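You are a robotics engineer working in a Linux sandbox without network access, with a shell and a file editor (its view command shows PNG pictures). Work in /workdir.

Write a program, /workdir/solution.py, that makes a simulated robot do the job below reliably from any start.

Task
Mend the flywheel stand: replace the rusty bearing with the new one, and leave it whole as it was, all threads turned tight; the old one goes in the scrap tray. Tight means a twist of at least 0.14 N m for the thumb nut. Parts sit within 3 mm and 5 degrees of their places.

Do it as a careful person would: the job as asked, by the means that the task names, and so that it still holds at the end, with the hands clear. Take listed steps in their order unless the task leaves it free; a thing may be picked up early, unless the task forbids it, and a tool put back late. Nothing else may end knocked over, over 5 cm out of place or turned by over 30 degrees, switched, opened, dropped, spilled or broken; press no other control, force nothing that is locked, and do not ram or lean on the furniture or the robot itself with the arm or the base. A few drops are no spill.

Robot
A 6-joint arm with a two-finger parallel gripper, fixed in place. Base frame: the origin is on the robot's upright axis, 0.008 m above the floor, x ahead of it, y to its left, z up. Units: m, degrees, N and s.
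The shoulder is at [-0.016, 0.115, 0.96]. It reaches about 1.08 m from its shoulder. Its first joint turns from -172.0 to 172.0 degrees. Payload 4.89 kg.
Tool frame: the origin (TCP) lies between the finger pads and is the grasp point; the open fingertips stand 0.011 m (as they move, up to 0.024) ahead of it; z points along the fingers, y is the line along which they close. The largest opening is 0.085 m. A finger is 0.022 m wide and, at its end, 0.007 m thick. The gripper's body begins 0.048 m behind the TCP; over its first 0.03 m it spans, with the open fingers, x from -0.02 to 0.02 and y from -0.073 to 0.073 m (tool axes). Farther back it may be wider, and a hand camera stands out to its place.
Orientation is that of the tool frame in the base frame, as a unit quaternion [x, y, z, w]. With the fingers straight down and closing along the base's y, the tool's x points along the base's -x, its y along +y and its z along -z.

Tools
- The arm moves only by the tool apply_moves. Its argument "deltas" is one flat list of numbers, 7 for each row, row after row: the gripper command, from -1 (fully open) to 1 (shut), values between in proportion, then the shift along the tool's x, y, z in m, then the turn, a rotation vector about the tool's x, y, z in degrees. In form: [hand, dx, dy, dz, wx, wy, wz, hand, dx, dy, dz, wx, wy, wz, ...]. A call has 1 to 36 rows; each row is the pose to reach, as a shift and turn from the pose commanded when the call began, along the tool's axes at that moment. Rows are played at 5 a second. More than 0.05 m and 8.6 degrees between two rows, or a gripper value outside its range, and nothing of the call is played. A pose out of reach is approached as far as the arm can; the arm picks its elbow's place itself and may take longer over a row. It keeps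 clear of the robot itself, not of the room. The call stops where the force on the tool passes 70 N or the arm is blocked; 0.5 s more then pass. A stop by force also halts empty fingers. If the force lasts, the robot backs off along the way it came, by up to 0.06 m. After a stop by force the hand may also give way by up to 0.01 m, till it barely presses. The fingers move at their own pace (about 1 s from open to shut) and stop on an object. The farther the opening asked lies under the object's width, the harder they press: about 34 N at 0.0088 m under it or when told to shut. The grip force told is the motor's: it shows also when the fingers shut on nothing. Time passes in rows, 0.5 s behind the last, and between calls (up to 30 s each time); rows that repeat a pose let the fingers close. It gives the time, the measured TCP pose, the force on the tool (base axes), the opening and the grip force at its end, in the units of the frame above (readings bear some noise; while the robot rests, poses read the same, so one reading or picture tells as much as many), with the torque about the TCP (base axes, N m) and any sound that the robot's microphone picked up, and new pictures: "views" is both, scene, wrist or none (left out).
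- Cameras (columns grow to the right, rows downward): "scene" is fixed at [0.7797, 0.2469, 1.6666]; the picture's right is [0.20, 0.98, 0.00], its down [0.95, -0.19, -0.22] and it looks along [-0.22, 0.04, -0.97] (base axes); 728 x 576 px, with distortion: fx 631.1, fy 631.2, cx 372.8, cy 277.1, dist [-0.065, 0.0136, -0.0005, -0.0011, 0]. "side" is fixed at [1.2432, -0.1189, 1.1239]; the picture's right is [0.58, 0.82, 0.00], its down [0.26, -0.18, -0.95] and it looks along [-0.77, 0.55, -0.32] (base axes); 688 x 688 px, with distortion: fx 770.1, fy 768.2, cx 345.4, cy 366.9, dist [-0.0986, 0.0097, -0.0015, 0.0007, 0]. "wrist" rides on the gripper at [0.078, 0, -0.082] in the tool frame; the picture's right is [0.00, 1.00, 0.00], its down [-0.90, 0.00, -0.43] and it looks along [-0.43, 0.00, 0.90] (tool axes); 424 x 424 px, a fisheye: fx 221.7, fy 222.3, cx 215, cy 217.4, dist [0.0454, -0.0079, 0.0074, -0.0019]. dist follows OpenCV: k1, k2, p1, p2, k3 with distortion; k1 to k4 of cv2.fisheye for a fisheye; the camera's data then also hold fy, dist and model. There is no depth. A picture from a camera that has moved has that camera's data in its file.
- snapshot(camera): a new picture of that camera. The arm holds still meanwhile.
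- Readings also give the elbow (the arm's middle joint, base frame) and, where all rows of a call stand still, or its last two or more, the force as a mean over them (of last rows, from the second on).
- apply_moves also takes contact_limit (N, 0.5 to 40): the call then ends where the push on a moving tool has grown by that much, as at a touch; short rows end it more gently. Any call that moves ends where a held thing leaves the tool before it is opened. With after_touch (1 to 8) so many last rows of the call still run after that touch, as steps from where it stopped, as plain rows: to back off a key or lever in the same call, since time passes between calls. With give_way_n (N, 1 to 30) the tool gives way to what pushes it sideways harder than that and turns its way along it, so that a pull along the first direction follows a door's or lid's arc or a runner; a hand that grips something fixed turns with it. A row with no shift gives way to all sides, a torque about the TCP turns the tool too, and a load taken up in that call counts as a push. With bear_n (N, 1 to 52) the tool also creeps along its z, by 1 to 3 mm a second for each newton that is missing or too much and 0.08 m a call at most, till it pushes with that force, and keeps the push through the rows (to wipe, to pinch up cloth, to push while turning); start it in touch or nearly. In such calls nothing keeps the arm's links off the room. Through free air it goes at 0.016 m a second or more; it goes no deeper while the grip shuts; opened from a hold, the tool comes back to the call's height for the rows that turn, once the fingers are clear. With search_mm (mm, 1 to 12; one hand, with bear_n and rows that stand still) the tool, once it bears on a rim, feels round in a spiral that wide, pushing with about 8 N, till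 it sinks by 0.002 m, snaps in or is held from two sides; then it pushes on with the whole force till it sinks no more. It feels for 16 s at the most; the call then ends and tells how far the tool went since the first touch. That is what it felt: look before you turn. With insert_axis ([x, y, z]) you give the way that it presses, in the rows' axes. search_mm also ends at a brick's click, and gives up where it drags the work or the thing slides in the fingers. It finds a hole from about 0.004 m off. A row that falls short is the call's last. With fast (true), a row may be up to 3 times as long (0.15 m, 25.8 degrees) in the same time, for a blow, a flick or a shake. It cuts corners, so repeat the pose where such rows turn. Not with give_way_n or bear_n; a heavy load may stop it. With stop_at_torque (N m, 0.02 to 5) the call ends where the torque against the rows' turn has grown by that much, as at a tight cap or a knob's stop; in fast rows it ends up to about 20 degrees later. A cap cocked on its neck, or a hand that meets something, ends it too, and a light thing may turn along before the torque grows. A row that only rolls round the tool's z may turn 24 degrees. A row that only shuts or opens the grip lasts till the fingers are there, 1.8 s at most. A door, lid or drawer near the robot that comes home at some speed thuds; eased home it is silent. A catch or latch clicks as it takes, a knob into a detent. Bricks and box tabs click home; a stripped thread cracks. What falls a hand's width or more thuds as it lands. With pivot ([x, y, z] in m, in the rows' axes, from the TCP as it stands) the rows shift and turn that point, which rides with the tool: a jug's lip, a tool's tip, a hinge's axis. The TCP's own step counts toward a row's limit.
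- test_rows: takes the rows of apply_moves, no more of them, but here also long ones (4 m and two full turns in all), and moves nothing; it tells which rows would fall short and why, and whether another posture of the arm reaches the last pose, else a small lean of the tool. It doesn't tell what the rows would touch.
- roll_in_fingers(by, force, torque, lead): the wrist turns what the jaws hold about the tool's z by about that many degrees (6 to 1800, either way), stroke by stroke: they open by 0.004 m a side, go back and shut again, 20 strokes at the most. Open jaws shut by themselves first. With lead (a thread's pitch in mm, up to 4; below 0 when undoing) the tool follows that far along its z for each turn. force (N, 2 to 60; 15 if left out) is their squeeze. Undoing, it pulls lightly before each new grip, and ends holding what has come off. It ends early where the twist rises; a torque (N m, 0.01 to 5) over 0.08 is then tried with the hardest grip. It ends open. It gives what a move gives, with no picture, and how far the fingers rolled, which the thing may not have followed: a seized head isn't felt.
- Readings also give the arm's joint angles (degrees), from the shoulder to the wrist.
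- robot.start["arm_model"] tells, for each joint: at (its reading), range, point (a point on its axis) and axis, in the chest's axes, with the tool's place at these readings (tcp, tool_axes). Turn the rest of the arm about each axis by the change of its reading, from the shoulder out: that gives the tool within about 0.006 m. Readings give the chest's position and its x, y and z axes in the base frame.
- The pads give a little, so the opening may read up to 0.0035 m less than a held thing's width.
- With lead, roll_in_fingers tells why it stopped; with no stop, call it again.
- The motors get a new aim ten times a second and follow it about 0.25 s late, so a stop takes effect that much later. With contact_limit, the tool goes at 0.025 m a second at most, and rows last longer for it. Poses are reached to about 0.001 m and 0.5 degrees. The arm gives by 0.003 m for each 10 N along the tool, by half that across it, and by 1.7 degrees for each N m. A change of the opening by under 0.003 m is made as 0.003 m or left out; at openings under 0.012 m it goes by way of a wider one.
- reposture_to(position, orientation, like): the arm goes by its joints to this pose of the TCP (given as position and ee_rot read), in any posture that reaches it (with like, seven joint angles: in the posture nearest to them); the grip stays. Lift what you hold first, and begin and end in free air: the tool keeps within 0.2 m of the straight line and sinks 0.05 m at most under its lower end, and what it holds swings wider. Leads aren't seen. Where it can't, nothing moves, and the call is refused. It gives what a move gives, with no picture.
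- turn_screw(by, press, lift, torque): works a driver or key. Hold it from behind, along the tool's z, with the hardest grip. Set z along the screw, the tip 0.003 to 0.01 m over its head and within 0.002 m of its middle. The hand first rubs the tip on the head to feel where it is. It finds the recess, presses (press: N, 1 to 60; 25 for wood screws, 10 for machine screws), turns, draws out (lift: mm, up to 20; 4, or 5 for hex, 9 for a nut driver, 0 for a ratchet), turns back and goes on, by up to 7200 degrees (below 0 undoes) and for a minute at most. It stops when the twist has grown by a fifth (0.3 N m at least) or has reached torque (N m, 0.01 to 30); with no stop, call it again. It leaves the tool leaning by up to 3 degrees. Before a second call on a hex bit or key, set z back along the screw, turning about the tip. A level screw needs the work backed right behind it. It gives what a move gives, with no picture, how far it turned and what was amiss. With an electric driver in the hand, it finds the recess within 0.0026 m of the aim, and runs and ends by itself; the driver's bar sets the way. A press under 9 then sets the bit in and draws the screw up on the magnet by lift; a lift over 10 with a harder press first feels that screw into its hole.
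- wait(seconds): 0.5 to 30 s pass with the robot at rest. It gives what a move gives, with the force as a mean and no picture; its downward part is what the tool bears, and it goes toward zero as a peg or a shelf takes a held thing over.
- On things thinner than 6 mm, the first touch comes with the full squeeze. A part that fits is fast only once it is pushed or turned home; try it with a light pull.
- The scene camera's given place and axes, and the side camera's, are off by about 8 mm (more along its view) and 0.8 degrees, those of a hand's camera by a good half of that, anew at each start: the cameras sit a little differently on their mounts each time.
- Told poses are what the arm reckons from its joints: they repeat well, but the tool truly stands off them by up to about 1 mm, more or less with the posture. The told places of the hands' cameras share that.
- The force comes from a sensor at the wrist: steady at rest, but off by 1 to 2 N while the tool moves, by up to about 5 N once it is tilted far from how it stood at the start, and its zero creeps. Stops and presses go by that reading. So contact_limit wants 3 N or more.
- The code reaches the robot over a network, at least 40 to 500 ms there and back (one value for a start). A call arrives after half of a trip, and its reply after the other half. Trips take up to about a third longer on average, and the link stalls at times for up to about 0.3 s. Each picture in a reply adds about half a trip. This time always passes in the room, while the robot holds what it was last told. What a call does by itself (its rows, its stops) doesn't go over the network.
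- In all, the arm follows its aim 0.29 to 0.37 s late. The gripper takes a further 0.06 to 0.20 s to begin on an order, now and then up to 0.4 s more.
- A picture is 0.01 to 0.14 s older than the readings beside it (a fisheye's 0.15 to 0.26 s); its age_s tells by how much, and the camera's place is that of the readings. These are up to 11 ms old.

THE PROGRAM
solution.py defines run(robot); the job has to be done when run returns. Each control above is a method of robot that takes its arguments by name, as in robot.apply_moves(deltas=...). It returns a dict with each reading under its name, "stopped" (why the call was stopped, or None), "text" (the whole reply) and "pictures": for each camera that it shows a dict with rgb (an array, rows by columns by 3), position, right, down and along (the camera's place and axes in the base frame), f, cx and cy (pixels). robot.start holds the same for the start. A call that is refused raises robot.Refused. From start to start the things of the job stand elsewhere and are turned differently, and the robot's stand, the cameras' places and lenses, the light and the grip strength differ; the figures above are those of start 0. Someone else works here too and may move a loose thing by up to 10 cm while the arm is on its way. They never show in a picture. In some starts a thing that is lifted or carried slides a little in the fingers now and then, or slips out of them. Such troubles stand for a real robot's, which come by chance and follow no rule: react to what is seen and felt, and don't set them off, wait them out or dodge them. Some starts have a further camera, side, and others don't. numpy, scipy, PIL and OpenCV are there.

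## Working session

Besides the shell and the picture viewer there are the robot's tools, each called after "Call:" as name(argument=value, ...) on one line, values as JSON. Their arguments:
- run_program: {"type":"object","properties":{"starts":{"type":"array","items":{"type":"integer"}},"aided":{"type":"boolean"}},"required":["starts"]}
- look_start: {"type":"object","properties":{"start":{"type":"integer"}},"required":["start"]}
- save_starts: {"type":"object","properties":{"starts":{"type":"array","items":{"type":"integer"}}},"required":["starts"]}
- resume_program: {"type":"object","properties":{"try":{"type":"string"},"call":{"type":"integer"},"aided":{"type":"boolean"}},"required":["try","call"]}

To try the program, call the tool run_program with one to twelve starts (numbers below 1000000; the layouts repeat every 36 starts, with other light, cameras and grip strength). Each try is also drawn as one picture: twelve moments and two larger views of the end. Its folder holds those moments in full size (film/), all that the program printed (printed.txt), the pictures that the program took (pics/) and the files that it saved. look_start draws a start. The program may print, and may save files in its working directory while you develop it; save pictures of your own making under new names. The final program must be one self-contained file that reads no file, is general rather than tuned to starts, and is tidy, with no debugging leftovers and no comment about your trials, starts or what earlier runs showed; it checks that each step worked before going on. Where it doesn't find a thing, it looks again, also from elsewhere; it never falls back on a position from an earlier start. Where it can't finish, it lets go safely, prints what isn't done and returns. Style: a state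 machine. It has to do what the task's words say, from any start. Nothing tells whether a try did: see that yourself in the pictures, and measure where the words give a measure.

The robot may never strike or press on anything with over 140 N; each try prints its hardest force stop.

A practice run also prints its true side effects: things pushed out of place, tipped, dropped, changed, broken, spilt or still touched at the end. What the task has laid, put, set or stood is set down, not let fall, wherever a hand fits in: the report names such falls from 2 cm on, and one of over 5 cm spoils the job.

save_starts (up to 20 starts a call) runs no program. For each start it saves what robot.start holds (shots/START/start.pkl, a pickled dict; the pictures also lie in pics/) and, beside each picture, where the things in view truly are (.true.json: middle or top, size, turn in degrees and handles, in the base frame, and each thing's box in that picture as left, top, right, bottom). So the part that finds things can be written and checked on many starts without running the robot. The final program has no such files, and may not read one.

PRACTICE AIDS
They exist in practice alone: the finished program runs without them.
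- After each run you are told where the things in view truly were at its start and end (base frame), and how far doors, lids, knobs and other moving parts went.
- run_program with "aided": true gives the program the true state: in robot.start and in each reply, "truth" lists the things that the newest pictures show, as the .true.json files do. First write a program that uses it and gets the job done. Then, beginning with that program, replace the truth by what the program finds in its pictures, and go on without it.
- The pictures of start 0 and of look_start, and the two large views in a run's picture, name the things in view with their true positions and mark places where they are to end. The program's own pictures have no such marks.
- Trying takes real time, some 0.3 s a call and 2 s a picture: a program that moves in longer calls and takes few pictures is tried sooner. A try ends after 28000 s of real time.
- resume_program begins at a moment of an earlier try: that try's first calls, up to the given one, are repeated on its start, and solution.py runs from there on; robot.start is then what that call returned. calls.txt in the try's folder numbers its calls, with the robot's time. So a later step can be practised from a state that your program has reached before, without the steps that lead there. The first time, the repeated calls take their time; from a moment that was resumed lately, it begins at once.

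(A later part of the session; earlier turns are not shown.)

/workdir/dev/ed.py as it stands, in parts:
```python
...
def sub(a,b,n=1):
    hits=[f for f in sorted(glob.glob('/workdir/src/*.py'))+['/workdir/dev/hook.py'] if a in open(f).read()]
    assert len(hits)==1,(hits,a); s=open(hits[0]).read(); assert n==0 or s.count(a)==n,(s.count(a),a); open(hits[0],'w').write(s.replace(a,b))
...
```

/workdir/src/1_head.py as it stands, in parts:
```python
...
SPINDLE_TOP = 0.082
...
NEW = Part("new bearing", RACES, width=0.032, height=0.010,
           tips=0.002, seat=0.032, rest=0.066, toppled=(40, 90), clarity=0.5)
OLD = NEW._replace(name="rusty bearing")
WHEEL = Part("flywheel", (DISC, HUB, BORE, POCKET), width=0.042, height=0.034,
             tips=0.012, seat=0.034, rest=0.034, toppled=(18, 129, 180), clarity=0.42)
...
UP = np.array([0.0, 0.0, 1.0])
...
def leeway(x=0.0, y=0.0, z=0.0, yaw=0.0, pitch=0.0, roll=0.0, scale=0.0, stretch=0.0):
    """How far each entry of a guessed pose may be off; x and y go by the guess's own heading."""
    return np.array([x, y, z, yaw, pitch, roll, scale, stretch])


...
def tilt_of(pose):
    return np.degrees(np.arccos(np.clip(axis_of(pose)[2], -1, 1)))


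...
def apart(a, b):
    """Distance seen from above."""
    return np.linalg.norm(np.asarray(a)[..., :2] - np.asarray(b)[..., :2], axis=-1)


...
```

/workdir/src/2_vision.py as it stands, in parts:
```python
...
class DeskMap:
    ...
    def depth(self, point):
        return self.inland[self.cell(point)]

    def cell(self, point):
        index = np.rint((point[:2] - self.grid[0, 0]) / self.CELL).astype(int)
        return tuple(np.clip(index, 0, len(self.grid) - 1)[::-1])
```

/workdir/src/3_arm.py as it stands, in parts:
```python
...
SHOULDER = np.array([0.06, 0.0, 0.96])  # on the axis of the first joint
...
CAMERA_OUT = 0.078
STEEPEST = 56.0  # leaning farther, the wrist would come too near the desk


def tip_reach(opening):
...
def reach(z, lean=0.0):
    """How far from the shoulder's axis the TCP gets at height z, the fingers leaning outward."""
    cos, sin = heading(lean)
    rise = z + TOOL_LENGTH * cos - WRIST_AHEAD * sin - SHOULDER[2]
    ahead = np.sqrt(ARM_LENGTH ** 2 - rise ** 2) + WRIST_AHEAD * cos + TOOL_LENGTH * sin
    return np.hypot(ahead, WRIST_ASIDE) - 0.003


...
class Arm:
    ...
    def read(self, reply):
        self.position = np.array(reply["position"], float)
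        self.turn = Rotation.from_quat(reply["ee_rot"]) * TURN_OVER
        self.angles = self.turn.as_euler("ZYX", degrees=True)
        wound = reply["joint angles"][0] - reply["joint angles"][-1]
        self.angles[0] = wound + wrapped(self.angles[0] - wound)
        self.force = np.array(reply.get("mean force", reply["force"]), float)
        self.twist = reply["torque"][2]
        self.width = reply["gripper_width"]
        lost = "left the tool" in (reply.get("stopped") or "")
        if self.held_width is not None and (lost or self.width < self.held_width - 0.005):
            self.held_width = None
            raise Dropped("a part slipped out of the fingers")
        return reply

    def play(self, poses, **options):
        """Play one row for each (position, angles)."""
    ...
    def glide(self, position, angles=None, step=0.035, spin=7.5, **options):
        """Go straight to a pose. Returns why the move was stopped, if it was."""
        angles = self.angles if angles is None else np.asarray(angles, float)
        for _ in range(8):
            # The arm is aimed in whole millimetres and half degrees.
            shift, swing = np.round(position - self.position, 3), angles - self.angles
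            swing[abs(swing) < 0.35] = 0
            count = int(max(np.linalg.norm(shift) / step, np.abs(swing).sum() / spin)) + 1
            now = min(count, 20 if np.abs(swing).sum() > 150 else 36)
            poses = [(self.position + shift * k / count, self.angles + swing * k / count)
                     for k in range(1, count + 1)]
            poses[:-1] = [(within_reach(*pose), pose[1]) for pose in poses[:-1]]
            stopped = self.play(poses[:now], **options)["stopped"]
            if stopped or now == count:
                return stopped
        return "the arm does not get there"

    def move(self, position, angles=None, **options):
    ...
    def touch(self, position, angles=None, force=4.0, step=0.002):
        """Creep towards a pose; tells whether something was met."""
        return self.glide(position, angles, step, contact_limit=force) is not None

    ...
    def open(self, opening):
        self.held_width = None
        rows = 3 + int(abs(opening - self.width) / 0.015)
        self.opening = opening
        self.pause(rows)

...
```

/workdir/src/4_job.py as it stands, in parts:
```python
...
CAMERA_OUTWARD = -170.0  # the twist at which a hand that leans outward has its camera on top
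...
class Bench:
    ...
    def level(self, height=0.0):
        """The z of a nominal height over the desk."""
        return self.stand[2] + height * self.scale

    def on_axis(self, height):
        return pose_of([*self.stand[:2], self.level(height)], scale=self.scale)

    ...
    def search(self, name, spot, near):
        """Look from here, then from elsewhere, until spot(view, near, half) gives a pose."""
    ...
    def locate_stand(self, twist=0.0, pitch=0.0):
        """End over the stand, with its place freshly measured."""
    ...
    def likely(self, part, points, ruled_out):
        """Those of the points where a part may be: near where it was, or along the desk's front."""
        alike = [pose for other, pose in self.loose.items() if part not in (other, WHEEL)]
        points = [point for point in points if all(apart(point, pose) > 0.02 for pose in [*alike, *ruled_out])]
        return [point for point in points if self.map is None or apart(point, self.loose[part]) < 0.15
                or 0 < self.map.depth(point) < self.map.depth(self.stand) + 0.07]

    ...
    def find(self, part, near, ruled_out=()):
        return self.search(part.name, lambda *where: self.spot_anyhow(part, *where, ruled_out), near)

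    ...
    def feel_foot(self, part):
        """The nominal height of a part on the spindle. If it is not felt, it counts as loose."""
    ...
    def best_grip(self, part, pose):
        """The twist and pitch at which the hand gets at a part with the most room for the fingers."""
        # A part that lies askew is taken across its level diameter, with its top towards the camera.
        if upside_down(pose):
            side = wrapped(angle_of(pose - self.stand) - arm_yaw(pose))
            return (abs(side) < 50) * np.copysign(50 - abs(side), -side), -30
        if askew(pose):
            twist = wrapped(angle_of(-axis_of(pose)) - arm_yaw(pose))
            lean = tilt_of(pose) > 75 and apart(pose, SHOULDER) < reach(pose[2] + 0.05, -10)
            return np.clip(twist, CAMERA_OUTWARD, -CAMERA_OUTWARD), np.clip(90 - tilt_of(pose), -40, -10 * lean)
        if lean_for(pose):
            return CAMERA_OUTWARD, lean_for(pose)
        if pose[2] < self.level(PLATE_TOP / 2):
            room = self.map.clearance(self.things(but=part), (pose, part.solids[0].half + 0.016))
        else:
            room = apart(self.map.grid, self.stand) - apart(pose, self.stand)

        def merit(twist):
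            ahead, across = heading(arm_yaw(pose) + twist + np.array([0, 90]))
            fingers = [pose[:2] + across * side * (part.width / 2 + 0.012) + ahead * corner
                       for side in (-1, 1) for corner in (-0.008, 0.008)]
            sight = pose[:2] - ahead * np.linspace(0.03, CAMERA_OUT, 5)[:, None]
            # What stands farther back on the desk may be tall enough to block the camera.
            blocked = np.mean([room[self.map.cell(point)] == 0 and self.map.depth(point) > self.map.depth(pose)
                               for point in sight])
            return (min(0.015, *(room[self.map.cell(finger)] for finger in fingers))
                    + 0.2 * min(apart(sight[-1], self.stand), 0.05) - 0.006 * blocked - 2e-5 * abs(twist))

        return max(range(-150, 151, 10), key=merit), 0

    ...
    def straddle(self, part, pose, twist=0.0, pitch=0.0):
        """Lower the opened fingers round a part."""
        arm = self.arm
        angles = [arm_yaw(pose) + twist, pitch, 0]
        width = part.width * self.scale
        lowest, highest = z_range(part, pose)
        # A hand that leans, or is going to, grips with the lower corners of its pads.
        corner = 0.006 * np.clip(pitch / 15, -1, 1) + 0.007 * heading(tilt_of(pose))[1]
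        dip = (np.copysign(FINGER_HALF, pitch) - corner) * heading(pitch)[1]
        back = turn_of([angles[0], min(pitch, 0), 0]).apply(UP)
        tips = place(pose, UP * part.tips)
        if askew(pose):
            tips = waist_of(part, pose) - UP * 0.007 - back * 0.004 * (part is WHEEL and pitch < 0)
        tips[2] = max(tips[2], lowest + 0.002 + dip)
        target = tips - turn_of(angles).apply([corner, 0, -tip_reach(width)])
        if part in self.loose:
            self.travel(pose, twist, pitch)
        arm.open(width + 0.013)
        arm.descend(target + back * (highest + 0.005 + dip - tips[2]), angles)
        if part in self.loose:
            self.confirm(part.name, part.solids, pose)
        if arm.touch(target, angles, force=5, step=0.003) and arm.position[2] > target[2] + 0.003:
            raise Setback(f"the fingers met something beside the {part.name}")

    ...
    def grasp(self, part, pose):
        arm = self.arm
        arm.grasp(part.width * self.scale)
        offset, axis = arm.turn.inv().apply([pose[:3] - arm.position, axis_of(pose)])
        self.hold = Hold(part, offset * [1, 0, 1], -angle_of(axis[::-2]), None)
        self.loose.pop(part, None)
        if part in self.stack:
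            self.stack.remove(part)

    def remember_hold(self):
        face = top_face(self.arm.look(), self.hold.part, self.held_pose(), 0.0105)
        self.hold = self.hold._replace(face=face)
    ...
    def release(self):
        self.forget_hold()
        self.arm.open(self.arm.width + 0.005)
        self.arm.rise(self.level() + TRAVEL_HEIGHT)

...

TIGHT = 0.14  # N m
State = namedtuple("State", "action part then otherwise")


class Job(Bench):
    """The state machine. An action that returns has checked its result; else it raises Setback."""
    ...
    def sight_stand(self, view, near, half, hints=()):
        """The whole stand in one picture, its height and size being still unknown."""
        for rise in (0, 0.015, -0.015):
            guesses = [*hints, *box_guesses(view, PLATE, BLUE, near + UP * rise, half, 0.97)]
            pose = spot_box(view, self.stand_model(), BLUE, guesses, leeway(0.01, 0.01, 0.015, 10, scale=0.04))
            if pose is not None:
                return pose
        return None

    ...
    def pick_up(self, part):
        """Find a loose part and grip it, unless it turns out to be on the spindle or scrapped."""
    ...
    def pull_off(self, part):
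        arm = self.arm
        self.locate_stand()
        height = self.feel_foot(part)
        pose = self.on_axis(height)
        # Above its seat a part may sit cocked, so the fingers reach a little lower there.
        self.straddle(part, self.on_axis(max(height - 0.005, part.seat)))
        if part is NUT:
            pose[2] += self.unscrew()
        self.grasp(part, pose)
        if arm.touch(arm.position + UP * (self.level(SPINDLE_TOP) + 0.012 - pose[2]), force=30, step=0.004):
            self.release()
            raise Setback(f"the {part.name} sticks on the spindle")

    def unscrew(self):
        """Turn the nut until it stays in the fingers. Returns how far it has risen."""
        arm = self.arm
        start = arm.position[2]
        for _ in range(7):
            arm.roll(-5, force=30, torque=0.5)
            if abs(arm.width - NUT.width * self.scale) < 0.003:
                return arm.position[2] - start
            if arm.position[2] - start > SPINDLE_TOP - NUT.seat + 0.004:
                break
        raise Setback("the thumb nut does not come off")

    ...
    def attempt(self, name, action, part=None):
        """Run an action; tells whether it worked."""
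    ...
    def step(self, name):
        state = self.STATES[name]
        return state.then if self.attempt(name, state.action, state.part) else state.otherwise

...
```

```bash
cd /workdir && cat dev/build.sh; ls dev; cat dev/sh.sh; cat dev/ev.sh; cat dev/ed.py; cat dev/hook.py 2>/dev/null | head -120
```

```text
#!/bin/bash
# build.sh final | dev [resume-state] [extra.py]
cd /workdir
cat src/1_head.py src/2_vision.py src/3_arm.py src/4_job.py > solution.py
if [ "$1" != final ]; then cat dev/hook.py >> solution.py; echo "RESUME='${2:+/workdir/$2}'" >> solution.py; [ -n "$3" ] && cat $3 >> solution.py; fi
python -c "import solution" && wc -l solution.py
build.sh
cal.pkl
cam.py
drop.py
drops.json
e1.py
e10.py
e11.py
e12.py
e2.py
e3.py
e4.py
e5.py
e6.py
e7.py
e8.py
e9.py
ed.py
ev.sh
exlib.py
fresh.pkl
hook.py
lg.py
mont.py
pairs.pkl
pick.py
rp.py
sh.sh
sum.py
t1.py
t10.py
t11.py
t12.py
t2.py
t20.py
t21.py
t22.py
t23.py
t24.py
t25.py
t26.py
t27.py
t28.py
t3.py
t4.py
t5.py
t6.py
t7.py
t8.py
t9.py
tr.py
v1.py
x.py
#!/bin/bash
# sh.sh run from to : compact log lines between two call numbers
awk -v a=$2 -v b=$3 '/^  [0-9]/{n=$1} n>=a&&n<=b' /workdir/runs/$1/dev.txt | sed -E "s/ t[0-9]+ / /; s/\{'contact_limit': ([0-9.]+)\}/cl\1/; s/\{'views': 'wrist'\}/LOOK/; s/stopped in row/r/; s/ +/ /g; s/, /,/g" | cut -c1-${4:-140}
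#!/bin/bash
# ev.sh run [from to] : events only
/workdir/dev/sh.sh $1 ${2:-0} ${3:-9999} 260 | grep "^#\|^!!\|^==\|TOUCH\|roll\|left the" | grep -v "# held\|# stand\|# end\|# tray\|# real" | sed -E "s/ j6 .* Tz [-0-9.]+//; s/\{'by.*\}//; s/ real [0-9]+//; s/ None / /" | cut -c1-130
import glob
def sub(a,b,n=1):
    hits=[f for f in sorted(glob.glob('/workdir/src/*.py'))+['/workdir/dev/hook.py'] if a in open(f).read()]
    assert len(hits)==1,(hits,a); s=open(hits[0]).read(); assert n==0 or s.count(a)==n,(s.count(a),a); open(hits[0],'w').write(s.replace(a,b))
def span(a,b,new):
    hits=[f for f in sorted(glob.glob('/workdir/src/*.py')) if a in open(f).read()]
    assert len(hits)==1,(hits,a); s=open(hits[0]).read(); assert s.count(a)==1,a; i=s.index(a); j=s.index(b,i+1); open(hits[0],'w').write(s[:i]+new+s[j:])


# ======== development hook ========
import pickle as _pk, time as _tm, traceback as _tb, os as _os
np.set_printoptions(precision=4, suppress=True, linewidth=200)
class _Rec:
    def __init__(s, robot):
        s.r=robot; s.start=robot.start; s.Refused=robot.Refused; s.log=[('start',{},robot.start)]; s.truth={}; s.f=open('dev.txt','w'); s.n=0; s.eat(robot.start); s.t0=_tm.time()
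    def say(s,*a): print(*a,file=s.f,flush=True)
    def eat(s,rep):
        for t in rep.get('truth') or []:
            o=s.truth.get(t['name']); s.truth[t['name']]=t
            if o and 'centre' in t and t['name'] in ('flywheel stand base','scrap tray') and apart(t['centre'],o['centre'])>0.0015: s.say('!! moved',t['name'],o['centre'],t['centre'],o['yaw'],t['yaw'])
    def __getattr__(s,name):
        def call(**k):
            try: rep=getattr(s.r,name)(**k)
            except s.Refused as e: s.say('!! refused',name,e); raise
            s.n+=1; s.log.append((name,k,rep)); s.eat(rep); d=k.get('deltas'); o={a:b for a,b in k.items() if a!='deltas'}
            if 'position' in rep:
                e=(Rotation.from_quat(rep['ee_rot'])*TURN_OVER).as_euler('ZYX',degrees=True).round(1)
                s.say(' ',s.n,'t%.0f'%rep['clock'],'mv%d'%(len(d)//7) if d else name,o or '',(np.array(rep['position'])*1000).round(1),e,'j6',rep['joint angles'][-1],'F',rep.get('mean force',rep['force']),'Tz',rep['torque'][2],'w%.1f'%(rep['gripper_width']*1000),rep['grasp_force'],rep.get('fingers rolled',''),(rep['stopped'] or '').replace('the force on the tool changed by as much as was asked','TOUCH').split('; the commanded')[0][:110])
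                if rep.get('heard'): s.say('!! heard',rep['heard'])
            else: s.say(' ',s.n,name,o)
            return rep
        return call
_N={'flywheel':'brass flywheel'}
def _tr(rec,name):
    t=rec.truth.get(_N.get(name,name))
    return None if t is None else (np.array([*t['centre'][:2],t['foot_top_z'][0]]),t['yaw'],t['tilt'])
def _err(rec,name,pose):
    t=_tr(rec,name)
    return '' if t is None else 'ERR %s mm true yaw %s tilt %s'%(((pose[:3]-t[0])*1000).round(1),t[1],t[2])
def _wrap(cls,name,after):
    f=getattr(cls,name)
    def g(self,*a,**k):
        r=f(self,*a,**k); after(self,r,*a,**k); return r
    setattr(cls,name,g)
_wrap(Bench,'locate_stand',lambda j,r,*a,**k:j.robot.say('# stand',j.stand,_err(j.robot,'flywheel stand base',j.stand)))
_wrap(Bench,'locate',lambda j,r,p,*a,**k:p in j.loose and j.robot.say('# locate',p.name,j.loose[p],r,_err(j.robot,p.name,j.loose[p])))
for _n in ('remember_hold','check_hold'): _wrap(Bench,_n,lambda j,r,*a,**k:j.robot.say('# held',j.hold.part.name,(j.hold.offset*1000).round(1),'pitch %.1f'%j.hold.pitch,_last[-1] if len(_last)>1 else '',_err(j.robot,j.hold.part.name,j.held_pose())))
_conf=Bench.confirm
def _c(j,n,sol,pose):
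    try: _conf(j,n,sol,pose)
    finally: j.robot.say('# again',n,'q %.2f'%_last[0].quality,((_last[0].pose-pose)[:3]*1000).round(1))
Bench.confirm=_c
_fs=face_shift
def face_shift(a,b):
    r=_fs(a,b); _last.append(r); return r
_wrap(Arm,'wring',lambda j,r,*a,**k:j.robot.say('# wring %.1f -> %.2f'%(a[1],r)))
_wrap(Bench,'feel',lambda j,r,*a,**k:j.robot.say('# feel %.1f'%(r*1000)))
_wrap(Bench,'spot_tray',lambda j,r,*a,**k:r is not None and j.robot.say('# tray',r,(0.082*r[6]*np.array([1+r[7],1-r[7]])-0.006).round(3),j.robot.truth.get('scrap')))
0 and _wrap(Bench,'locate_tray',lambda j,r,*a,**k:j.robot.say('# tray',j.tray,(0.082*j.tray[6]*np.array([1+j.tray[7],1-j.tray[7]])-0.006).round(3),'q %.2f'%_last[0].quality,j.robot.truth.get('scrap')))
_last=[None]; _fit=fit
def fit(*a,**k):
    _last[0]=_fit(*a,**k); return _last[0]
_step=Job.step
def _s(self,name):
    r=self.robot; r.say('==',name,'call',r.n,'real %.0f'%(_tm.time()-r.t0))
    d={k:v for k,v in self.__dict__.items() if k not in('robot','arm','STATES')}; _pk.dump((name,_enc(d),{k:v for k,v in self.arm.__dict__.items() if k in('mount','opening','held_width')}),open('state%d.pkl'%r.n,'wb'))
    return _step(self,name)
Job.step=_s
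_P={p.name:p for p in (OLD,NEW,WHEEL,NUT)}
def _enc(o):
    if isinstance(o,Part): return '@'+o.name
    if isinstance(o,Hold): return {'@hold':[_enc(x) for x in o]}
    if isinstance(o,DeskMap): return {'@map':{k:(v.astype(np.float32) if v.dtype==float else v) for k,v in o.__dict__.items()}}
    if isinstance(o,Counter): return o
    if isinstance(o,dict): return {_enc(k):_enc(v) for k,v in o.items()}
    if isinstance(o,list): return [_enc(x) for x in o]
    return o
def _dec(o):
    if isinstance(o,str) and o[:1]=='@': return _P[o[1:]]
    if isinstance(o,Counter): return o
    if isinstance(o,dict):
        if '@hold' in o: return Hold(*_dec(o['@hold']))
        if '@map' in o: m=DeskMap.__new__(DeskMap); m.__dict__.update(o['@map']); return m
        return {_dec(k):_dec(v) for k,v in o.items()}
    if isinstance(o,list): return [_dec(x) for x in o]
    return o
import builtins as _b, zlib as _z
_open=open
class _Z:
    def __init__(s,n): s.n=n
    def write(s,b): s.b=getattr(s,'b',b'')+bytes(b); _open(s.n,'wb').write(_z.compress(s.b,1))
def run(robot):
    rec=_Rec(robot)
    globals()['print']=lambda *a,**k:(_b.print(*a,**k),'file' in k or rec.say('!!',*a))
    job=Job(rec)
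    try:
        if RESUME:
            name,d,a=_pk.load(open(RESUME,'rb')); job.__dict__.update(_dec(d)); job.arm.__dict__.update(a); job.setbacks=Counter(); rec.n=int(RESUME.split('state')[-1][:-4])
            rec.start=dict(rec.start,pictures={'scene':0,'wrist':0})
            job.STATES={name:Job.STATES[name],**Job.STATES}
        EXTRA(job,rec)
    except Exception: print(_tb.format_exc()[-900:])
    finally:
        try: rec.snapshot(camera='wrist')
        except Exception: pass
        for n in ('flywheel stand base','new bearing','brass flywheel','thumb nut','rusty bearing','scrap tray'): rec.say('# end',n,_tr(rec,n))
        rec.say('# real %.0f'%(_tm.time()-rec.t0),'mount',job.arm.mount)
        for _,_,r in rec.log:
            for p in (r.get('pictures') or {}).values():
                if isinstance(p,dict) and p['rgb'].ndim==3: p['rgb']=cv2.imencode('.png',np.asarray(p['rgb']))[1].ravel()
        _pk.dump(rec.log,open('log.pkl','wb'))
def EXTRA(job,rec): job.run()
```

```bash
cd /workdir && dev/sh.sh 041_start49 140 200 190
```

```text
 140 mv13 cl12 [349.4 801.5 855.2] [61. -0.1 -0.2] j6 0.2 F [-0.8,-2.0,9.5] Tz 0.01 w31.7 38.6 
 141 mv3 [349.4 801.5 855.2] [61. 0. -0.3] j6 0.2 F [0.3,-0.2,0.88] Tz 0.02 w36.4 0.1 
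 142 mv4 [349.3 801.6 892.8] [61. 0. -0.3] j6 0.2 F [-0.1,0.1,0.6] Tz 0.01 w36.4 0.1 
== press the bearing home call 142 real 456
 143 mv1 [349.5 801.7 899. ] [61. 0. -0.3] j6 0.2 F [-0.1,-0.2,0.2] Tz 0.01 w36.4 0.0 
 144 mv1 [349.5 801.7 898.8] [61. 0. -0.3] j6 0.2 F [-0.08,-0.27,0.37] Tz 0.01 w36.4 0.0 
 145 mv2 LOOK [349.5 801.7 898.8] [61. 0. -0.3] j6 0.2 F [-0.08,-0.26,0.35] Tz 0.01 w36.4 0.0 
# stand [ 0.3499 0.8021 0.7636 163.7436 0. 0. 0.9965 0. ] ERR [ 0.9 0.1 -0.4] mm true yaw -16.0 tilt 0
 146 mv4 [349.5 801.7 898.8] [61. 0. -0.3] j6 0.2 F [-0.06,-0.25,0.33] Tz 0.01 w17.6 0.0 
 147 mv4 cl8 [349.3 801.4 884.1] [61. 0. -0.3] j6 0.2 F [0.0,-0.4,0.5] Tz 0.02 w17.6 0.0 
 148 mv2 cl8 [350.6 802.4 875.7] [61. 0. -0.3] j6 0.1 F [0.1,-0.1,0.6] Tz 0.03 w17.6 0.1 
 149 mv1 cl8 [349.8 802.2 872.9] [61. 0. -0.3] j6 0.2 F [0.1,-0.1,1.1] Tz 0.03 w17.6 0.0 
 150 mv26 cl4.0 [349.8 802.3 863.2] [61. 0. -0.3] j6 0.2 F [0.0,-0.3,1.1] Tz 0.02 w17.6 0.0 r 8: TOUCH
 151 mv1 [349.7 802.4 875.4] [61. 0. -0.3] j6 0.2 F [0.5,-0.1,0.8] Tz 0.01 w17.6 0.0 
# feel 75.7
 152 mv2 [349.7 802.4 871.2] [61. 0. -0.3] j6 0.2 F [0.2,0.4,0.8] Tz 0.02 w17.6 0.0 
 153 mv2 [349.9 802.4 867.2] [61. 0. -0.3] j6 0.2 F [0.3,-0.3,1.0] Tz 0.02 w17.6 0.0 
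 154 mv2 [349.6 802.3 863.3] [61. 0. -0.3] j6 0.2 F [-0.2,0.0,1.3] Tz 0.03 w17.6 0.1 
 155 mv2 [349.6 802.3 863.2] [61. 0. -0.3] j6 0.2 F [-0.5,-1.0,8.2] Tz 0.03 w17.6 0.1 
 156 mv2 [349.5 802.4 861.2] [61. -0.1 -0.2] j6 0.2 F [-1.0,-2.0,11.7] Tz 0.02 w17.6 0.0 
 157 mv2 [349.5 802.4 860.9] [61. -0.1 -0.2] j6 0.2 F [-1.3,-3.2,17.7] Tz 0.02 w17.6 0.1 
 158 mv2 [349.5 802.3 860. ] [61. -0.2 -0.3] j6 0.2 F [-2.2,-4.5,23.2] Tz 0.02 w17.6 0.4 
 159 mv2 [349.4 802.3 858.4] [60.9 -0.2 -0.3] j6 0.2 F [-3.0,-5.5,26.6] Tz 0.02 w17.6 1.0 
 160 mv2 [349.5 802.4 855.1] [60.9 -0.2 -0.3] j6 0.2 F [-3.4,-6.8,27.7] Tz 0.02 w18.0 1.2 
 161 mv2 [349.4 802.4 851.5] [60.9 -0.2 -0.3] j6 0.2 F [-3.5,-6.8,28.2] Tz 0.02 w18.0 1.5 
 162 mv2 [349.4 802.4 847.5] [60.9 -0.2 -0.3] j6 0.2 F [-3.4,-6.5,27.9] Tz 0.03 w18.0 1.1 
 163 mv2 [349.5 802.3 843.3] [60.9 -0.2 -0.3] j6 0.2 F [-3.5,-6.4,27.9] Tz 0.02 w18.0 1.4 
 164 mv2 [349.7 802.2 839. ] [60.9 -0.1 -0.2] j6 0.1 F [-5.1,-7.4,28.7] Tz 0.03 w18.0 1.1 
 165 mv2 [349.6 802.2 835.3] [60.9 -0.1 -0.2] j6 0.2 F [-3.8,-6.5,28.2] Tz 0.03 w17.6 1.4 
 166 mv2 [349.6 802.3 830.4] [60.9 -0.2 -0.3] j6 0.2 F [-2.9,-6.0,27.9] Tz 0.01 w18.0 0.7 
 167 mv2 [349.8 802.3 829.9] [60.9 -0.2 -0.1] j6 0.1 F [-5.2,-8.2,33.3] Tz 0.03 w18.0 1.4 
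 168 mv2 [350. 802.2 830. ] [61. -0.4 0. ] j6 0.1 F [-4.2,-9.2,41.0] Tz 0.01 w15.7 10.0 
 169 mv9 [349.7 802.5 832.8] [61. -0.1 -0.1] j6 0.1 F [0.1,-0.2,0.6] Tz 0.01 w16.7 0.1 r 6: the held thing left the tool
!! press the bearing home: a move was stopped (r 6: the held thing left the tool; the commanded pose is now the measured one)
== fetch the new bearing call 169 real 487
 170 mv6 [349.5 802.5 899.4] [61. -0.2 0. ] j6 0.1 F [0.0,-0.3,0.1] Tz 0.01 w16.7 0.2 
 171 mv1 [349.5 802.6 898.2] [61. -0.1 -0.1] j6 0.1 F [-0.1,-0.1,0.0] Tz 0.02 w16.7 0.0 
 172 mv2 LOOK [349.5 802.6 898.3] [61. -0.1 -0.1] j6 0.1 F [-0.19,-0.11,0.07] Tz 0.02 w16.7 0.1 
# stand [ 0.3497 0.8021 0.7636 163.7807 0. 0. 0.9965 0. ] ERR [ 0.7 0.1 -0.4] mm true yaw -16.0 tilt 0
 173 mv3 [349.5 802.6 898.3] [61. -0.1 -0.1] j6 0.1 F [-0.17,-0.13,0.06] Tz 0.01 w16.7 0.0 
 174 mv4 cl8 [349.4 802.3 882.7] [61. -0.1 -0.1] j6 0.1 F [0.2,-1.1,0.8] Tz 0.03 w16.7 0.1 
 175 mv2 cl8 [349.4 802. 877.3] [61. -0.1 -0.1] j6 0.1 F [0.8,-0.4,1.0] Tz 0.02 w16.7 0.0 
 176 mv2 cl8 [349.3 802.4 871.9] [61. -0.1 -0.1] j6 0.1 F [0.3,-0.7,0.9] Tz 0.04 w16.7 0.0 
 177 mv25 cl4.0 [349.6 802.4 830.1] [61. -0.1 -0.1] j6 0.1 F [0.2,-0.5,1.5] Tz 0.04 w16.7 0.1 r 24: TOUCH
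 178 mv1 [349.7 802.5 842. ] [61. -0.1 -0.1] j6 0.1 F [0.1,-0.2,1.0] Tz 0.02 w16.7 0.0 
# feel 42.5
 179 mv4 [349.7 802.5 842. ] [61. -0.1 -0.1] j6 0.1 F [-0.05,-0.26,0.69] Tz 0.02 w44.8 0.1 
 180 mv1 cl8 [349.6 802.6 844.8] [61. -0.1 -0.1] j6 0.1 F [0.2,-0.2,0.5] Tz 0.02 w44.8 0.1 
 181 mv2 cl8 [349.7 802.5 837.8] [61. -0.1 -0.1] j6 0.1 F [0.4,0.0,0.7] Tz 0.03 w44.8 0.1 
 182 mv1 cl8 [349.4 802.4 833.6] [61. -0.1 -0.1] j6 0.1 F [0.4,-0.1,0.5] Tz 0.03 w44.8 0.2 
 183 mv5 cl5 [349.5 802.2 820.4] [61. -0.1 -0.1] j6 0.1 F [0.2,-0.3,1.0] Tz 0.04 w44.8 0.1 
 184 mv6 [350. 802. 820.6] [61. -0.1 -0.1] j6 0.1 F [1.53,-1.23,1.0] Tz 0.05 w31.7 39.2 
 185 mv16 cl30 [349.8 802.8 881.5] [61. -0.1 -0.1] j6 0.1 F [0.1,0.2,-15.2] Tz 0.01 w31.7 38.5 
 186 mv2 LOOK [349.8 802.8 881.4] [61. -0.1 -0.1] j6 0.1 F [-0.01,0.08,-15.04] Tz 0.01 w31.7 39.2 
# held new bearing [ -0.1 0. -24.6] pitch -0.1 0.0 ERR [-196.2 41.8 -16.2] mm true yaw 128.0 tilt 0
== put on the bearing call 186 real 508
 187 mv1 [350. 803.2 897.7] [61. -0.1 -0.1] j6 0.1 F [0.0,-0.5,-15.1] Tz 0.02 w31.7 38.5 
 188 mv1 [350.2 802. 899. ] [61. -0.1 -0.1] j6 0.0 F [-0.3,-0.3,-15.0] Tz 0.01 w31.7 38.7 
 189 mv2 LOOK [350.1 802. 899. ] [61. -0.1 -0.1] j6 0.0 F [-0.1,-0.34,-14.89] Tz 0.01 w31.7 38.9 
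 190 mv2 [413. 806.8 900. ] [57.7 -0.2 0.1] j6 -0.1 F [0.0,-0.1,-14.9] Tz 0.02 w31.7 38.4 
 191 mv2 LOOK [413.5 806.2 899.7] [57.7 -0.2 0.1] j6 -0.2 F [0.02,-0.23,-14.76] Tz 0.02 w31.7 39.0 
 192 mv2 [475.3 802.3 898.6] [54.2 0. 0.2] j6 -0.2 F [-0.1,-0.6,-15.1] Tz 0.01 w31.7 38.9 
 193 mv2 LOOK [475.3 802.3 898.7] [54.2 -0.1 0.2] j6 -0.1 F [-0.34,-0.69,-14.76] Tz 0.02 w31.7 38.6 
!! moved flywheel stand base [0.349,0.802,0.805] [0.523,0.775,0.883] -16.0 -27.0
 194 mv2 [523.3 775.2 899. ] [50.7 -0. 0.1] j6 -0.1 F [0.0,-0.7,-14.7] Tz 0.02 w31.7 39.0 
 195 mv2 LOOK [523.4 775.2 899.1] [50.7 -0. 0.1] j6 -0.1 F [-0.12,-0.27,-14.85] Tz 0.01 w31.7 39.1 
!! put on the bearing: the hand cannot get over the stand
== fetch the new bearing call 195 real 523
 196 mv14 [ 56.4 809.5 896.6] [80.7 -0. -0.2] j6 0.1 F [0.3,0.1,-14.3] Tz 0.03 w31.7 37.7 
!! moved flywheel stand base [0.523,0.775,0.883] [0.056,0.809,0.813] -27.0 3.0
 197 mv3 [ 56.7 809.6 828.7] [80.7 -0. -0.2] j6 0.1 F [0.1,-0.2,-15.2] Tz 0.02 w31.7 38.8 
 198 mv17 cl4.0 [ 56.7 809.5 821. ] [80.7 -0. -0.2] j6 0.1 F [0.1,-0.7,-13.8] Tz 0.02 w31.7 38.8 r 5: TOUCH
!! fetch the new bearing: the new bearing did not come down where it should
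== fetch the new bearing call 198 real 532
 199 mv4 [ 56.6 809.4 898.4] [80.7 -0. -0.2] j6 0.1 F [0.3,-0.5,-14.5] Tz 0.01 w31.7 38.5 
!! moved flywheel stand base [0.056,0.809,0.805] [0.526,0.711,0.882] 3.0 -29.0
 200 mv14 [526.3 711.6 897.4] [47.8 -0.1 -0. ] j6 -0.1 F [0.3,-0.7,-14.9] Tz 0.01 w31.7 38.5 
!! moved flywheel stand base [0.526,0.711,0.882] [0.529,0.709,0.822] -29.0 -30.0
```

```bash
cd /workdir && for r in runs/041_*; do echo $r; awk '/^== pull the old bearing/{f=1} /^== scrap the old/{f=0} f' $r/dev.txt | grep "contact_limit': 30" | cut -c1-170; done; ls runs | tail -30 | tr '\n' ' '
```

```text
runs/041_start39
  107 t444 mv16 {'contact_limit': 30} [596.2 622.8 885.8] [39.9  0.1 -0.1] j6 0.0 F [0.3, 0.0, -0.9] Tz -0.01 w30.4 35.8  
runs/041_start41
  106 t379 mv16 {'contact_limit': 30} [547.  633.2 883.4] [42.8 -0.1  0.3] j6 -0.1 F [1.0, -0.3, -0.8] Tz -0.05 w31.7 4.1  
runs/041_start43
  105 t379 mv16 {'contact_limit': 30} [221.1 813.3 881.3] [69.3 -0.1  0.3] j6 0.1 F [0.1, 0.4, -1.4] Tz -0.02 w31.1 40.1  
runs/041_start44
  107 t425 mv16 {'contact_limit': 30} [150.1 875.4 875.8] [75.5  0.2 -0.1] j6 -0.1 F [0.0, -0.1, -0.7] Tz -0.01 w31.1 35.7  
runs/041_start47
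  105 t350 mv16 {'contact_limit': 30} [607.2 591.5 878.4] [37.9  0.1  0. ] j6 -0.2 F [0.1, -0.4, -0.8] Tz -0.02 w31.5 39.0  
runs/041_start49
  106 t418 mv16 {'contact_limit': 30} [350. 802. 883.] [60.8  0.1  0.2] j6 0.2 F [-0.3, -0.1, 0.1] Tz 0.01 w31.7 38.8  
runs/041_start56
  106 t439 mv16 {'contact_limit': 30} [111.9 874.3 875.5] [77.8  0.1  0.1] j6 0.0 F [0.3, -0.2, -1.0] Tz -0.01 w30.4 39.8  
runs/041_start59
  105 t383 mv16 {'contact_limit': 30} [732.5 569.2 883.3] [31.6  0.1  0.1] j6 -0.1 F [-0.1, 0.1, -0.2] Tz 0.01 w31.2 40.5  
runs/041_start60
  109 t366 mv16 {'contact_limit': 30} [271.3 836.3 881.2] [66.9  0.1 -0.2] j6 0.1 F [0.9, -0.7, -0.1] Tz -0.02 w30.4 41.0  
runs/041_start64
  106 t386 mv15 {'contact_limit': 30} [200.  875.  874.2] [72.3 -0.2 -0.1] j6 -0.1 F [-0.8, -0.8, 0.2] Tz 0.0 w29.6 37.3  
runs/041_start68
  104 t347 mv16 {'contact_limit': 30} [415.5 767.3 877.7] [56.1  0.1  0.1] j6 -0.1 F [-0.1, 0.1, -0.5] Tz -0.01 w30.4 34.8  
runs/041_start73
  105 t366 mv15 {'contact_limit': 30} [250.8 878.8 875.5] [69.2 -0.3 -0.1] j6 0.1 F [1.4, 1.3, -0.8] Tz -0.03 w30.5 32.5  
029_start29 029_start3 029_start31 029_start32 029_start33 029_start34 029_start35 030_start3 031_start3 032_start33 033_start33 034_start33 035_start33 036_start29 037_start31 038_start31 039_start31 040_start31 041_start39 041_start41 041_start43 041_start44 041_start47 041_start49 041_start56 041_start59 041_start60 041_start64 041_start68 041_start73 
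```

```bash
cd /workdir && cat dev/e12.py; ls runs/041_start49/*.pkl | tr '\n' ' '; dev/sh.sh 041_start49 90 107 150
cat > dev/e13.py <<'E'
def EXTRA(job,rec):
    arm=job.arm
    job.locate_stand()
    h=job.feel_foot(OLD); pose=job.on_axis(h)
    job.straddle(OLD,job.on_axis(OLD.seat)); job.grasp(OLD,pose)
    z0=arm.position[2]; out=[]
    for k in range(22):
        arm.play([(arm.position+UP*0.003,arm.angles)]*3)
        out.append('%.1f:%.1f'%((arm.position[2]-z0)*1000,arm.force[2]))
    print(' '.join(out))
E
```

```text
def EXTRA(job,rec):
    a='fetch the flywheel'
    for _ in range(4):
        a=job.step(a)
        if a!='fetch the flywheel': return
runs/041_start49/log.pkl runs/041_start49/state0.pkl runs/041_start49/state1.pkl runs/041_start49/state106.pkl runs/041_start49/state113.pkl runs/041_start49/state116.pkl runs/041_start49/state132.pkl runs/041_start49/state142.pkl runs/041_start49/state169.pkl runs/041_start49/state186.pkl runs/041_start49/state195.pkl runs/041_start49/state198.pkl runs/041_start49/state202.pkl runs/041_start49/state206.pkl runs/041_start49/state28.pkl runs/041_start49/state36.pkl runs/041_start49/state55.pkl runs/041_start49/state61.pkl runs/041_start49/state68.pkl runs/041_start49/state83.pkl runs/041_start49/state89.pkl runs/041_start49/state91.pkl  90 mv9 [184.7 849.2 896.8] [72.8 0.2 -0.5] j6 0.1 F [-0.1,0.3,0.1] Tz 0.01 w47.2 0.0 
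 91 mv2 LOOK [184.8 849.2 896.8] [72.6 0.3 -0.4] j6 0.1 F [0.25,0.18,0.29] Tz 0.01 w47.2 0.0 
# tray [ 0.1742 0.8154 0.7636 170.7566 0. 0. 0.9561 -0.1222] [0.063 0.082] {'name': 'scrap','top': [0.174,0.814,0.768],'size': [0.065,0.084],'yaw': -9
== pull the old bearing call 91 real 381
 92 mv5 [349.8 802.1 898.4] [60.8 0.1 0.2] j6 0.2 F [-0.1,0.0,0.4] Tz 0.02 w47.2 0.1 
 93 mv2 LOOK [349.7 802.1 898.6] [60.9 0.1 0.2] j6 0.2 F [-0.06,-0.12,0.43] Tz 0.01 w47.2 0.1 
# stand [ 0.35 0.8016 0.7636 163.7639 0. 0. 0.9965 0. ] ERR [-0. -0.4 -0.4] mm true yaw -16.0 tilt 0
 94 mv5 [349.7 802.1 898.6] [60.8 0.1 0.2] j6 0.2 F [-0.05,-0.15,0.4] Tz 0.02 w17.3 0.1 
 95 mv4 cl8 [349.5 801.8 882.8] [60.8 0.1 0.2] j6 0.2 F [0.2,0.0,0.6] Tz 0.02 w17.3 0.1 
 96 mv2 cl8 [349.6 801.8 877.7] [60.8 0.1 0.2] j6 0.2 F [0.1,-0.1,0.6] Tz 0.03 w17.3 0.0 
 97 mv2 cl8 [349.7 801.8 872.3] [60.8 0.1 0.2] j6 0.2 F [-0.7,-0.6,0.7] Tz 0.02 w17.3 0.0 
 98 mv26 cl4.0 [349.5 802. 829.8] [60.9 0.1 0.1] j6 0.2 F [0.3,-0.2,0.9] Tz 0.03 w17.3 0.2 r 25: TOUCH
 99 mv1 [349.3 801.8 841.8] [60.8 0.1 0.2] j6 0.2 F [-0.1,-0.1,0.3] Tz 0.0 w17.3 0.0 
# feel 42.2
 100 mv4 [349.3 801.8 841.7] [60.8 0.1 0.2] j6 0.2 F [-0.07,-0.12,0.35] Tz 0.01 w45.2 0.1 
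 101 mv1 cl8 [350.5 801.9 845.3] [60.8 0.1 0.2] j6 0.1 F [0.2,-0.2,0.3] Tz -0.01 w45.2 0.0 
 102 mv2 cl8 [349.4 801.7 836.5] [60.8 0.1 0.2] j6 0.2 F [-0.5,-0.5,0.6] Tz 0.03 w45.2 0.0 
 103 mv1 cl8 [350.6 801.8 833.6] [60.8 0.1 0.2] j6 0.1 F [-0.2,-0.2,0.0] Tz 0.03 w45.2 0.1 
 104 mv5 cl5 [349.5 802.1 821.2] [60.8 0.1 0.2] j6 0.2 F [-0.1,0.0,0.1] Tz 0.02 w45.2 0.1 
 105 mv6 [350. 801.9 821.3] [60.8 0.1 0.1] j6 0.2 F [1.26,-0.87,0.61] Tz -0.01 w31.7 38.7 
 106 mv16 cl30 [350. 802. 883.] [60.8 0.1 0.2] j6 0.2 F [-0.3,-0.1,0.1] Tz 0.01 w31.7 38.8 
== scrap the old bearing call 106 real 400
 107 mv1 [349.9 802.3 898.6] [60.8 0.1 0.2] j6 0.2 F [0.0,-0.3,-0.2] Tz 0.01 w31.7 39.0 
```

```bash
cd /workdir && dev/build.sh dev runs/041_start49/state91.pkl dev/e13.py
```

```text
1605 solution.py
```

Call:
resume_program(try="041_start49", call=91, aided=true)

```text
start 49: the program ran to its end; ended at 445 s after 37 calls; force stops 0; side effects: fw rusty is still touched; picture: runs/042_start49/film.png
truly, at the start (base frame, m): flywheel stand base middle [0.35, 0.802, 0.805], turned -16.0 degrees; new bearing middle [0.548, 0.765, 0.769], turned 128.0 degrees; brass flywheel middle [0.35, 0.802, 0.815], turned -16.0 degrees; thumb nut middle [0.35, 0.802, 0.84], turned -16.0 degrees; scrap top [0.174, 0.814, 0.768], turned -9.0 degrees
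truly, at the end (base frame, m): 
truly, parts that move: pencil sharpener crank turns from 0 (shut) to 360 (open) degrees: 0 at the start, 0 to 0 on the way, 0 at the end; stapler arm turns from 0 (shut) to 9 (open) degrees: -0 at the start, -0 to -0 on the way, -0 at the end; pencil clamp slides from 0 (shut) to 20 (open) mm: 20 at the start, 20 to 20 on the way, 20 at the end; filament printer start button slides from 0 (shut) to 2 (open) mm: -0 at the start, -0 to -0 on the way, -0 at the end; pens drawer slides from 0 (shut) to 404 (open) mm: 59.7 at the start, 59.7 to 59.7 on the way, 59.7 at the end; filament printer switch turns from -11 (shut) to 11 (open) degrees: -11 at the start, -11 to -11 on the way, -11 at the end
0.1:-5.2 1.5:-11.9 4.2:-12.5 11.5:-12.4 14.2:-12.7 17.1:-12.6 19.7:-12.8 23.3:-12.2 26.0:-12.8 28.8:-12.6 36.2:-0.8 38.9:0.1 38.5:0.1 41.4:-0.4 44.4:-0.7 47.0:-0.3 50.8:-0.1 53.4:0.2 56.5:0.1 59.4:-0.1 62.2:-0.1 66.1:-0.2
```

```bash
cd /workdir && cat > dev/t29.py <<'E'
import glob,re,numpy as np
rows={}
for d in sorted(glob.glob('/workdir/runs/*/dev.txt')):
    t=open(d).read(); st=int(d.split('start')[1].split('/')[0])
    m=re.search(r'# stand \[([^\]]*)\]',t)
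    if not m: continue
    v=m.group(1).split()
    if len(v)<7: continue
    sc=float(v[6])
    a=t.find('== press the bearing'); b=t.find('==',a+3)
    if a<0: continue
    F=[(float(x.group(1)),float(x.group(2))) for x in re.finditer(r'mv2\s+\[\s*[-\d.]+\s+[-\d.]+\s+([-\d.]+)\s*\].*F \[[-\d.]+, [-\d.]+, ([-\d.]+)\]',t[a:b])]
    if len(F)<6: continue
    F=np.array(F); mid=F[(F[:,0]>F[-1,0]+5)&(F[:,0]<F[-1,0]+25),1]
    a=t.find('== park the flywheel'); b=t.find('==',a+3)
    W=[float(x.group(1)) for x in re.finditer(r'F \[[-\d.]+, [-\d.]+, ([-\d.]+)\]',t[a:b])]
    a=t.find('== put on the flywheel'); b=t.find('==',a+3)
    W2=[float(x.group(1)) for x in re.finditer(r"views.*F \[[-\d.]+, [-\d.]+, ([-\d.]+)\]",t[a:b])]
    a=t.find('== check the flywheel'); b=t.find('==',a+3)
    W3=[float(x.group(1)) for x in re.finditer(r"views.*F \[[-\d.]+, [-\d.]+, ([-\d.]+)\]",t[a:b])]
    rows[st]=(np.median(mid),sc,(W2[0]-W3[0]) if W2 and W3 else np.nan,d.split('/')[-2])
for s,r in sorted(rows.items(),key=lambda x:-x[1][0]): print(s,'%.1f %.3f %.1f %s'%r,end=' | ')
E
python dev/t29.py
```

```text
18 28.9 0.939 -3.6 029_start18 | 28 28.9 0.935 -4.5 029_start28 | 44 28.5 0.977 -5.8 041_start44 | 49 28.2 0.997 nan 041_start49 | 7 27.5 0.984 -6.6 016_start7 | 24 27.2 0.961 nan 017_start24 | 73 26.3 0.948 -3.7 041_start73 | 27 25.8 0.933 -4.7 029_start27 | 2 25.5 0.975 -5.0 016_start2 | 10 25.1 0.928 -4.3 016_start10 | 31 24.5 0.974 -5.1 029_start31 | 19 23.1 0.965 -5.0 017_start19 | 12 22.8 0.972 -5.0 017_start12 | 68 22.6 0.966 -5.8 041_start68 | 56 22.3 0.957 -5.4 041_start56 | 34 22.1 0.944 -4.7 029_start34 | 15 21.9 0.941 -5.2 017_start15 | 13 21.7 0.995 -5.1 017_start13 | 39 21.7 0.959 -4.7 041_start39 | 64 21.3 0.937 -5.0 041_start64 | 33 20.0 0.981 -5.0 029_start33 | 11 19.2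 1.005 -5.7 029_start11 | 21 19.2 0.989 -4.8 029_start21 | 60 18.8 0.959 -4.9 041_start60 | 4 18.4 0.941 -4.4 016_start4 | 47 18.3 0.998 -5.6 041_start47 | 25 17.1 0.946 -5.4 017_start25 | 17 16.8 0.980 -5.1 017_start17 | 26 16.6 0.952 -4.3 017_start26 | 6 15.6 0.942 -4.3 016_start6 | 43 15.5 0.985 -5.0 041_start43 | 22 14.9 0.974 nan 027_start22 | 32 14.6 0.966 -5.1 029_start32 | 29 14.1 0.951 -4.6 029_start29 | 3 13.5 0.960 nan 029_start3 | 20 13.2 0.957 -4.6 017_start20 | 35 13.1 0.927 -4.2 029_start35 | 59 12.7 0.989 -5.3 041_start59 | 41 12.5 0.985 -5.0 041_start41 | 
```

```bash
cd /workdir && for r in 029_start28 029_start18 041_start73 041_start41; do grep "== pull the old" runs/$r/dev.txt; done; n=$(grep "== pull the old" runs/029_start28/dev.txt | head -1 | awk '{print $7}'); echo $n; dev/build.sh dev runs/029_start28/state$n.pkl dev/e13.py
```

```text
== pull the old bearing call 91 real 403
== pull the old bearing call 91 real 384
== pull the old bearing call 90 real 305
== pull the old bearing call 91 real 326
91
1605 solution.py
```

Call:
resume_program(try="029_start28", call=91, aided=true)

```text
start 28: the program ran to its end; ended at 428 s after 37 calls; force stops 0; side effects: fw rusty is still touched; picture: runs/043_start28/film.png
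truly, at the start (base frame, m): flywheel stand base middle [0.201, 0.876, 0.8], turned -7.0 degrees; new bearing middle [0.384, 0.909, 0.766], turned 163.0 degrees; brass flywheel middle [0.201, 0.876, 0.809], turned -7.0 degrees; thumb nut middle [0.201, 0.876, 0.834], turned -141.0 degrees; scrap top [0.073, 0.867, 0.765], turned 8.0 degrees
truly, at the end (base frame, m): 
truly, parts that move: pencil sharpener crank turns from 0 (shut) to 360 (open) degrees: 0 at the start, 0 to 0 on the way, 0 at the end; stapler arm turns from 0 (shut) to 9 (open) degrees: -0 at the start, -0 to -0 on the way, -0 at the end; pencil clamp slides from 0 (shut) to 20 (open) mm: 20 at the start, 20 to 20 on the way, 20 at the end
0.0:-3.0 0.0:-8.0 4.6:-11.1 7.5:-10.7 11.4:-10.9 13.6:-10.9 17.2:-11.3 19.7:-11.5 23.2:-11.4 25.8:-10.9 32.8:-4.7 35.3:-0.6 38.0:-0.7 41.4:-0.4 44.3:-0.7 47.2:-0.6 50.2:-0.3 53.4:-0.5 56.1:-0.6 59.0:-0.6 62.8:-0.8 65.4:-0.6
```

```bash
cd /workdir && dev/build.sh dev runs/041_start41/state91.pkl dev/e13.py
```

```text
1605 solution.py
```

Call:
resume_program(try="041_start41", call=91, aided=true)

```text
start 41: the program ran to its end; ended at 405 s after 37 calls; force stops 0; side effects: fw rusty is still touched; picture: runs/044_start41/film.png
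truly, at the start (base frame, m): flywheel stand base middle [0.546, 0.634, 0.806], turned -27.0 degrees; new bearing middle [0.716, 0.601, 0.771], turned -120.0 degrees; brass flywheel middle [0.546, 0.634, 0.816], turned -27.0 degrees; thumb nut middle [0.546, 0.634, 0.843], turned 23.0 degrees; scrap top [0.407, 0.704, 0.77], turned -62.0 degrees
truly, at the end (base frame, m): 
0.0:-6.8 2.0:-12.6 5.0:-12.9 12.0:-13.0 14.8:-13.4 18.0:-12.9 20.7:-13.1 23.6:-13.1 26.4:-12.9 30.3:-11.5 36.4:-1.9 39.0:-0.8 38.9:-0.2 42.0:-0.9 44.9:-0.8 47.7:-0.9 50.7:-0.6 53.7:-0.9 56.8:-1.1 59.9:-0.8 62.8:-0.8 65.7:-0.7
```

```bash
cd /workdir && cp -r src src_v4 && cat > dev/x.py <<'E'
from ed import *
sub('''            stopped = self.play(poses[:now], **options)["stopped"]
            if stopped or now == count:
''','''            stopped = self.play(poses[:now], **options)["stopped"]
            if stopped and SLIPPED in stopped:
                continue  # the empty fingers have merely rubbed along something
            if stopped or now == count:
''')
sub('''        lost = "left the tool" in (reply.get("stopped") or "")
''','''        lost = SLIPPED in (reply.get("stopped") or "")
''')
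sub('''STEEPEST = 56.0  # leaning farther, the wrist would come too near the desk
''','''STEEPEST = 56.0  # leaning farther, the wrist would come too near the desk
SLIPPED = "left the tool"  # the robot's words when it stops for a lost grip
''')
sub('''        if arm.touch(arm.position + UP * (self.level(SPINDLE_TOP) + 0.012 - pose[2]), force=30, step=0.004):
            self.release()
''','''        start, unloaded = arm.position, arm.force[2]
        jammed = arm.touch(start + UP * (self.level(SPINDLE_TOP) + 0.012 - pose[2]), force=30, step=0.004)
        if jammed or unloaded - arm.force[2] > HEAVIEST_PART:
            arm.touch(start, force=30)
            self.release()
''')
sub('''TIGHT = 0.14  # N m
''','''TIGHT = 0.14  # N m
HEAVIEST_PART = 9.5  # with a greater load in the hand, the stand itself has come along
''')
sub('''        if part in self.stack:
            self.pull_off(part)
        else:
            self.pick_up(part)
''','''        if part in self.loose:
            self.pick_up(part)
        elif part is not NEW:  # a fresh press fit holds more than the stand weighs
            self.pull_off(part)
''')
E
cd dev && python x.py && cd .. && cat src/*.py | awk 'length>110{print FILENAME": "FNR": "length": "$0}'
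```

```text
-: 884: 111:         points = [point for point in points if all(apart(point, pose) > 0.02 for pose in [*alike, *ruled_out])]
-: 994: 112:             return np.clip(twist, CAMERA_OUTWARD, -CAMERA_OUTWARD), np.clip(90 - tilt_of(pose), -40, -10 * lean)
-: 1008: 111:             blocked = np.mean([room[self.map.cell(point)] == 0 and self.map.depth(point) > self.map.depth(pose)
-: 1179: 111:             pose = spot_box(view, self.stand_model(), BLUE, guesses, leeway(0.01, 0.01, 0.015, 10, scale=0.04))
-: 1452: 111:         "measure the tray again": State(Bench.locate_tray, None, "gather the scrap", "measure the tray again"),
```

```bash
cd /workdir && cat > dev/x.py <<'E'
from ed import *
sub('''        self.locate_stand()
        height = self.feel_foot(part)
''','''        self.locate_stand()
        unloaded = arm.force[2]
        height = self.feel_foot(part)
''')
sub('''        start, unloaded = arm.position, arm.force[2]
''','''        start = arm.position
''')
sub('''        alike = [pose for other, pose in self.loose.items() if part not in (other, WHEEL)]
        points = [point for point in points if all(apart(point, pose) > 0.02 for pose in [*alike, *ruled_out])]
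''','''        others = [*ruled_out, *(pose for other, pose in self.loose.items() if part not in (other, WHEEL))]
        points = [point for point in points if all(apart(point, pose) > 0.02 for pose in others)]
''')
sub('''            lean = tilt_of(pose) > 75 and apart(pose, SHOULDER) < reach(pose[2] + 0.05, -10)
            return np.clip(twist, CAMERA_OUTWARD, -CAMERA_OUTWARD), np.clip(90 - tilt_of(pose), -40, -10 * lean)
''','''            lean = tilt_of(pose) > 75 and apart(pose, SHOULDER) < reach(pose[2] + 0.05, -10)
            pitch = np.clip(90 - tilt_of(pose), -40, -10 * lean)
            return np.clip(twist, CAMERA_OUTWARD, -CAMERA_OUTWARD), pitch
''')
sub('''            blocked = np.mean([room[self.map.cell(point)] == 0 and self.map.depth(point) > self.map.depth(pose)
                               for point in sight])
''','''            blocked = np.mean([self.map.depth(point) > self.map.depth(pose)
                               and room[self.map.cell(point)] == 0 for point in sight])
''')
sub('''        for rise in (0, 0.015, -0.015):
''','''        play = leeway(0.01, 0.01, 0.015, 10, scale=0.04)
        for rise in (0, 0.015, -0.015):
''')
sub('''BLUE, guesses, leeway(0.01, 0.01, 0.015, 10, scale=0.04))''','''BLUE, guesses, play)''')
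sub('"measure the tray again"','"find the tray again"',0)
E
cd dev && python x.py && cd .. && cat src/*.py | awk 'length>110{print FILENAME": "FNR": "length": "$0}'; cat > dev/e14.py <<'E'
def EXTRA(job,rec):
    a=job.step('press the bearing home'); print(a)
    print(job.attempt('pull',Job.pull_off,NEW), [p.name for p in job.stack])
    a='fetch the new bearing'
    for _ in range(3):
        a=job.step(a); print(a)
E
dev/build.sh dev runs/041_start49/state142.pkl dev/e14.py
```

```text
1611 solution.py
```

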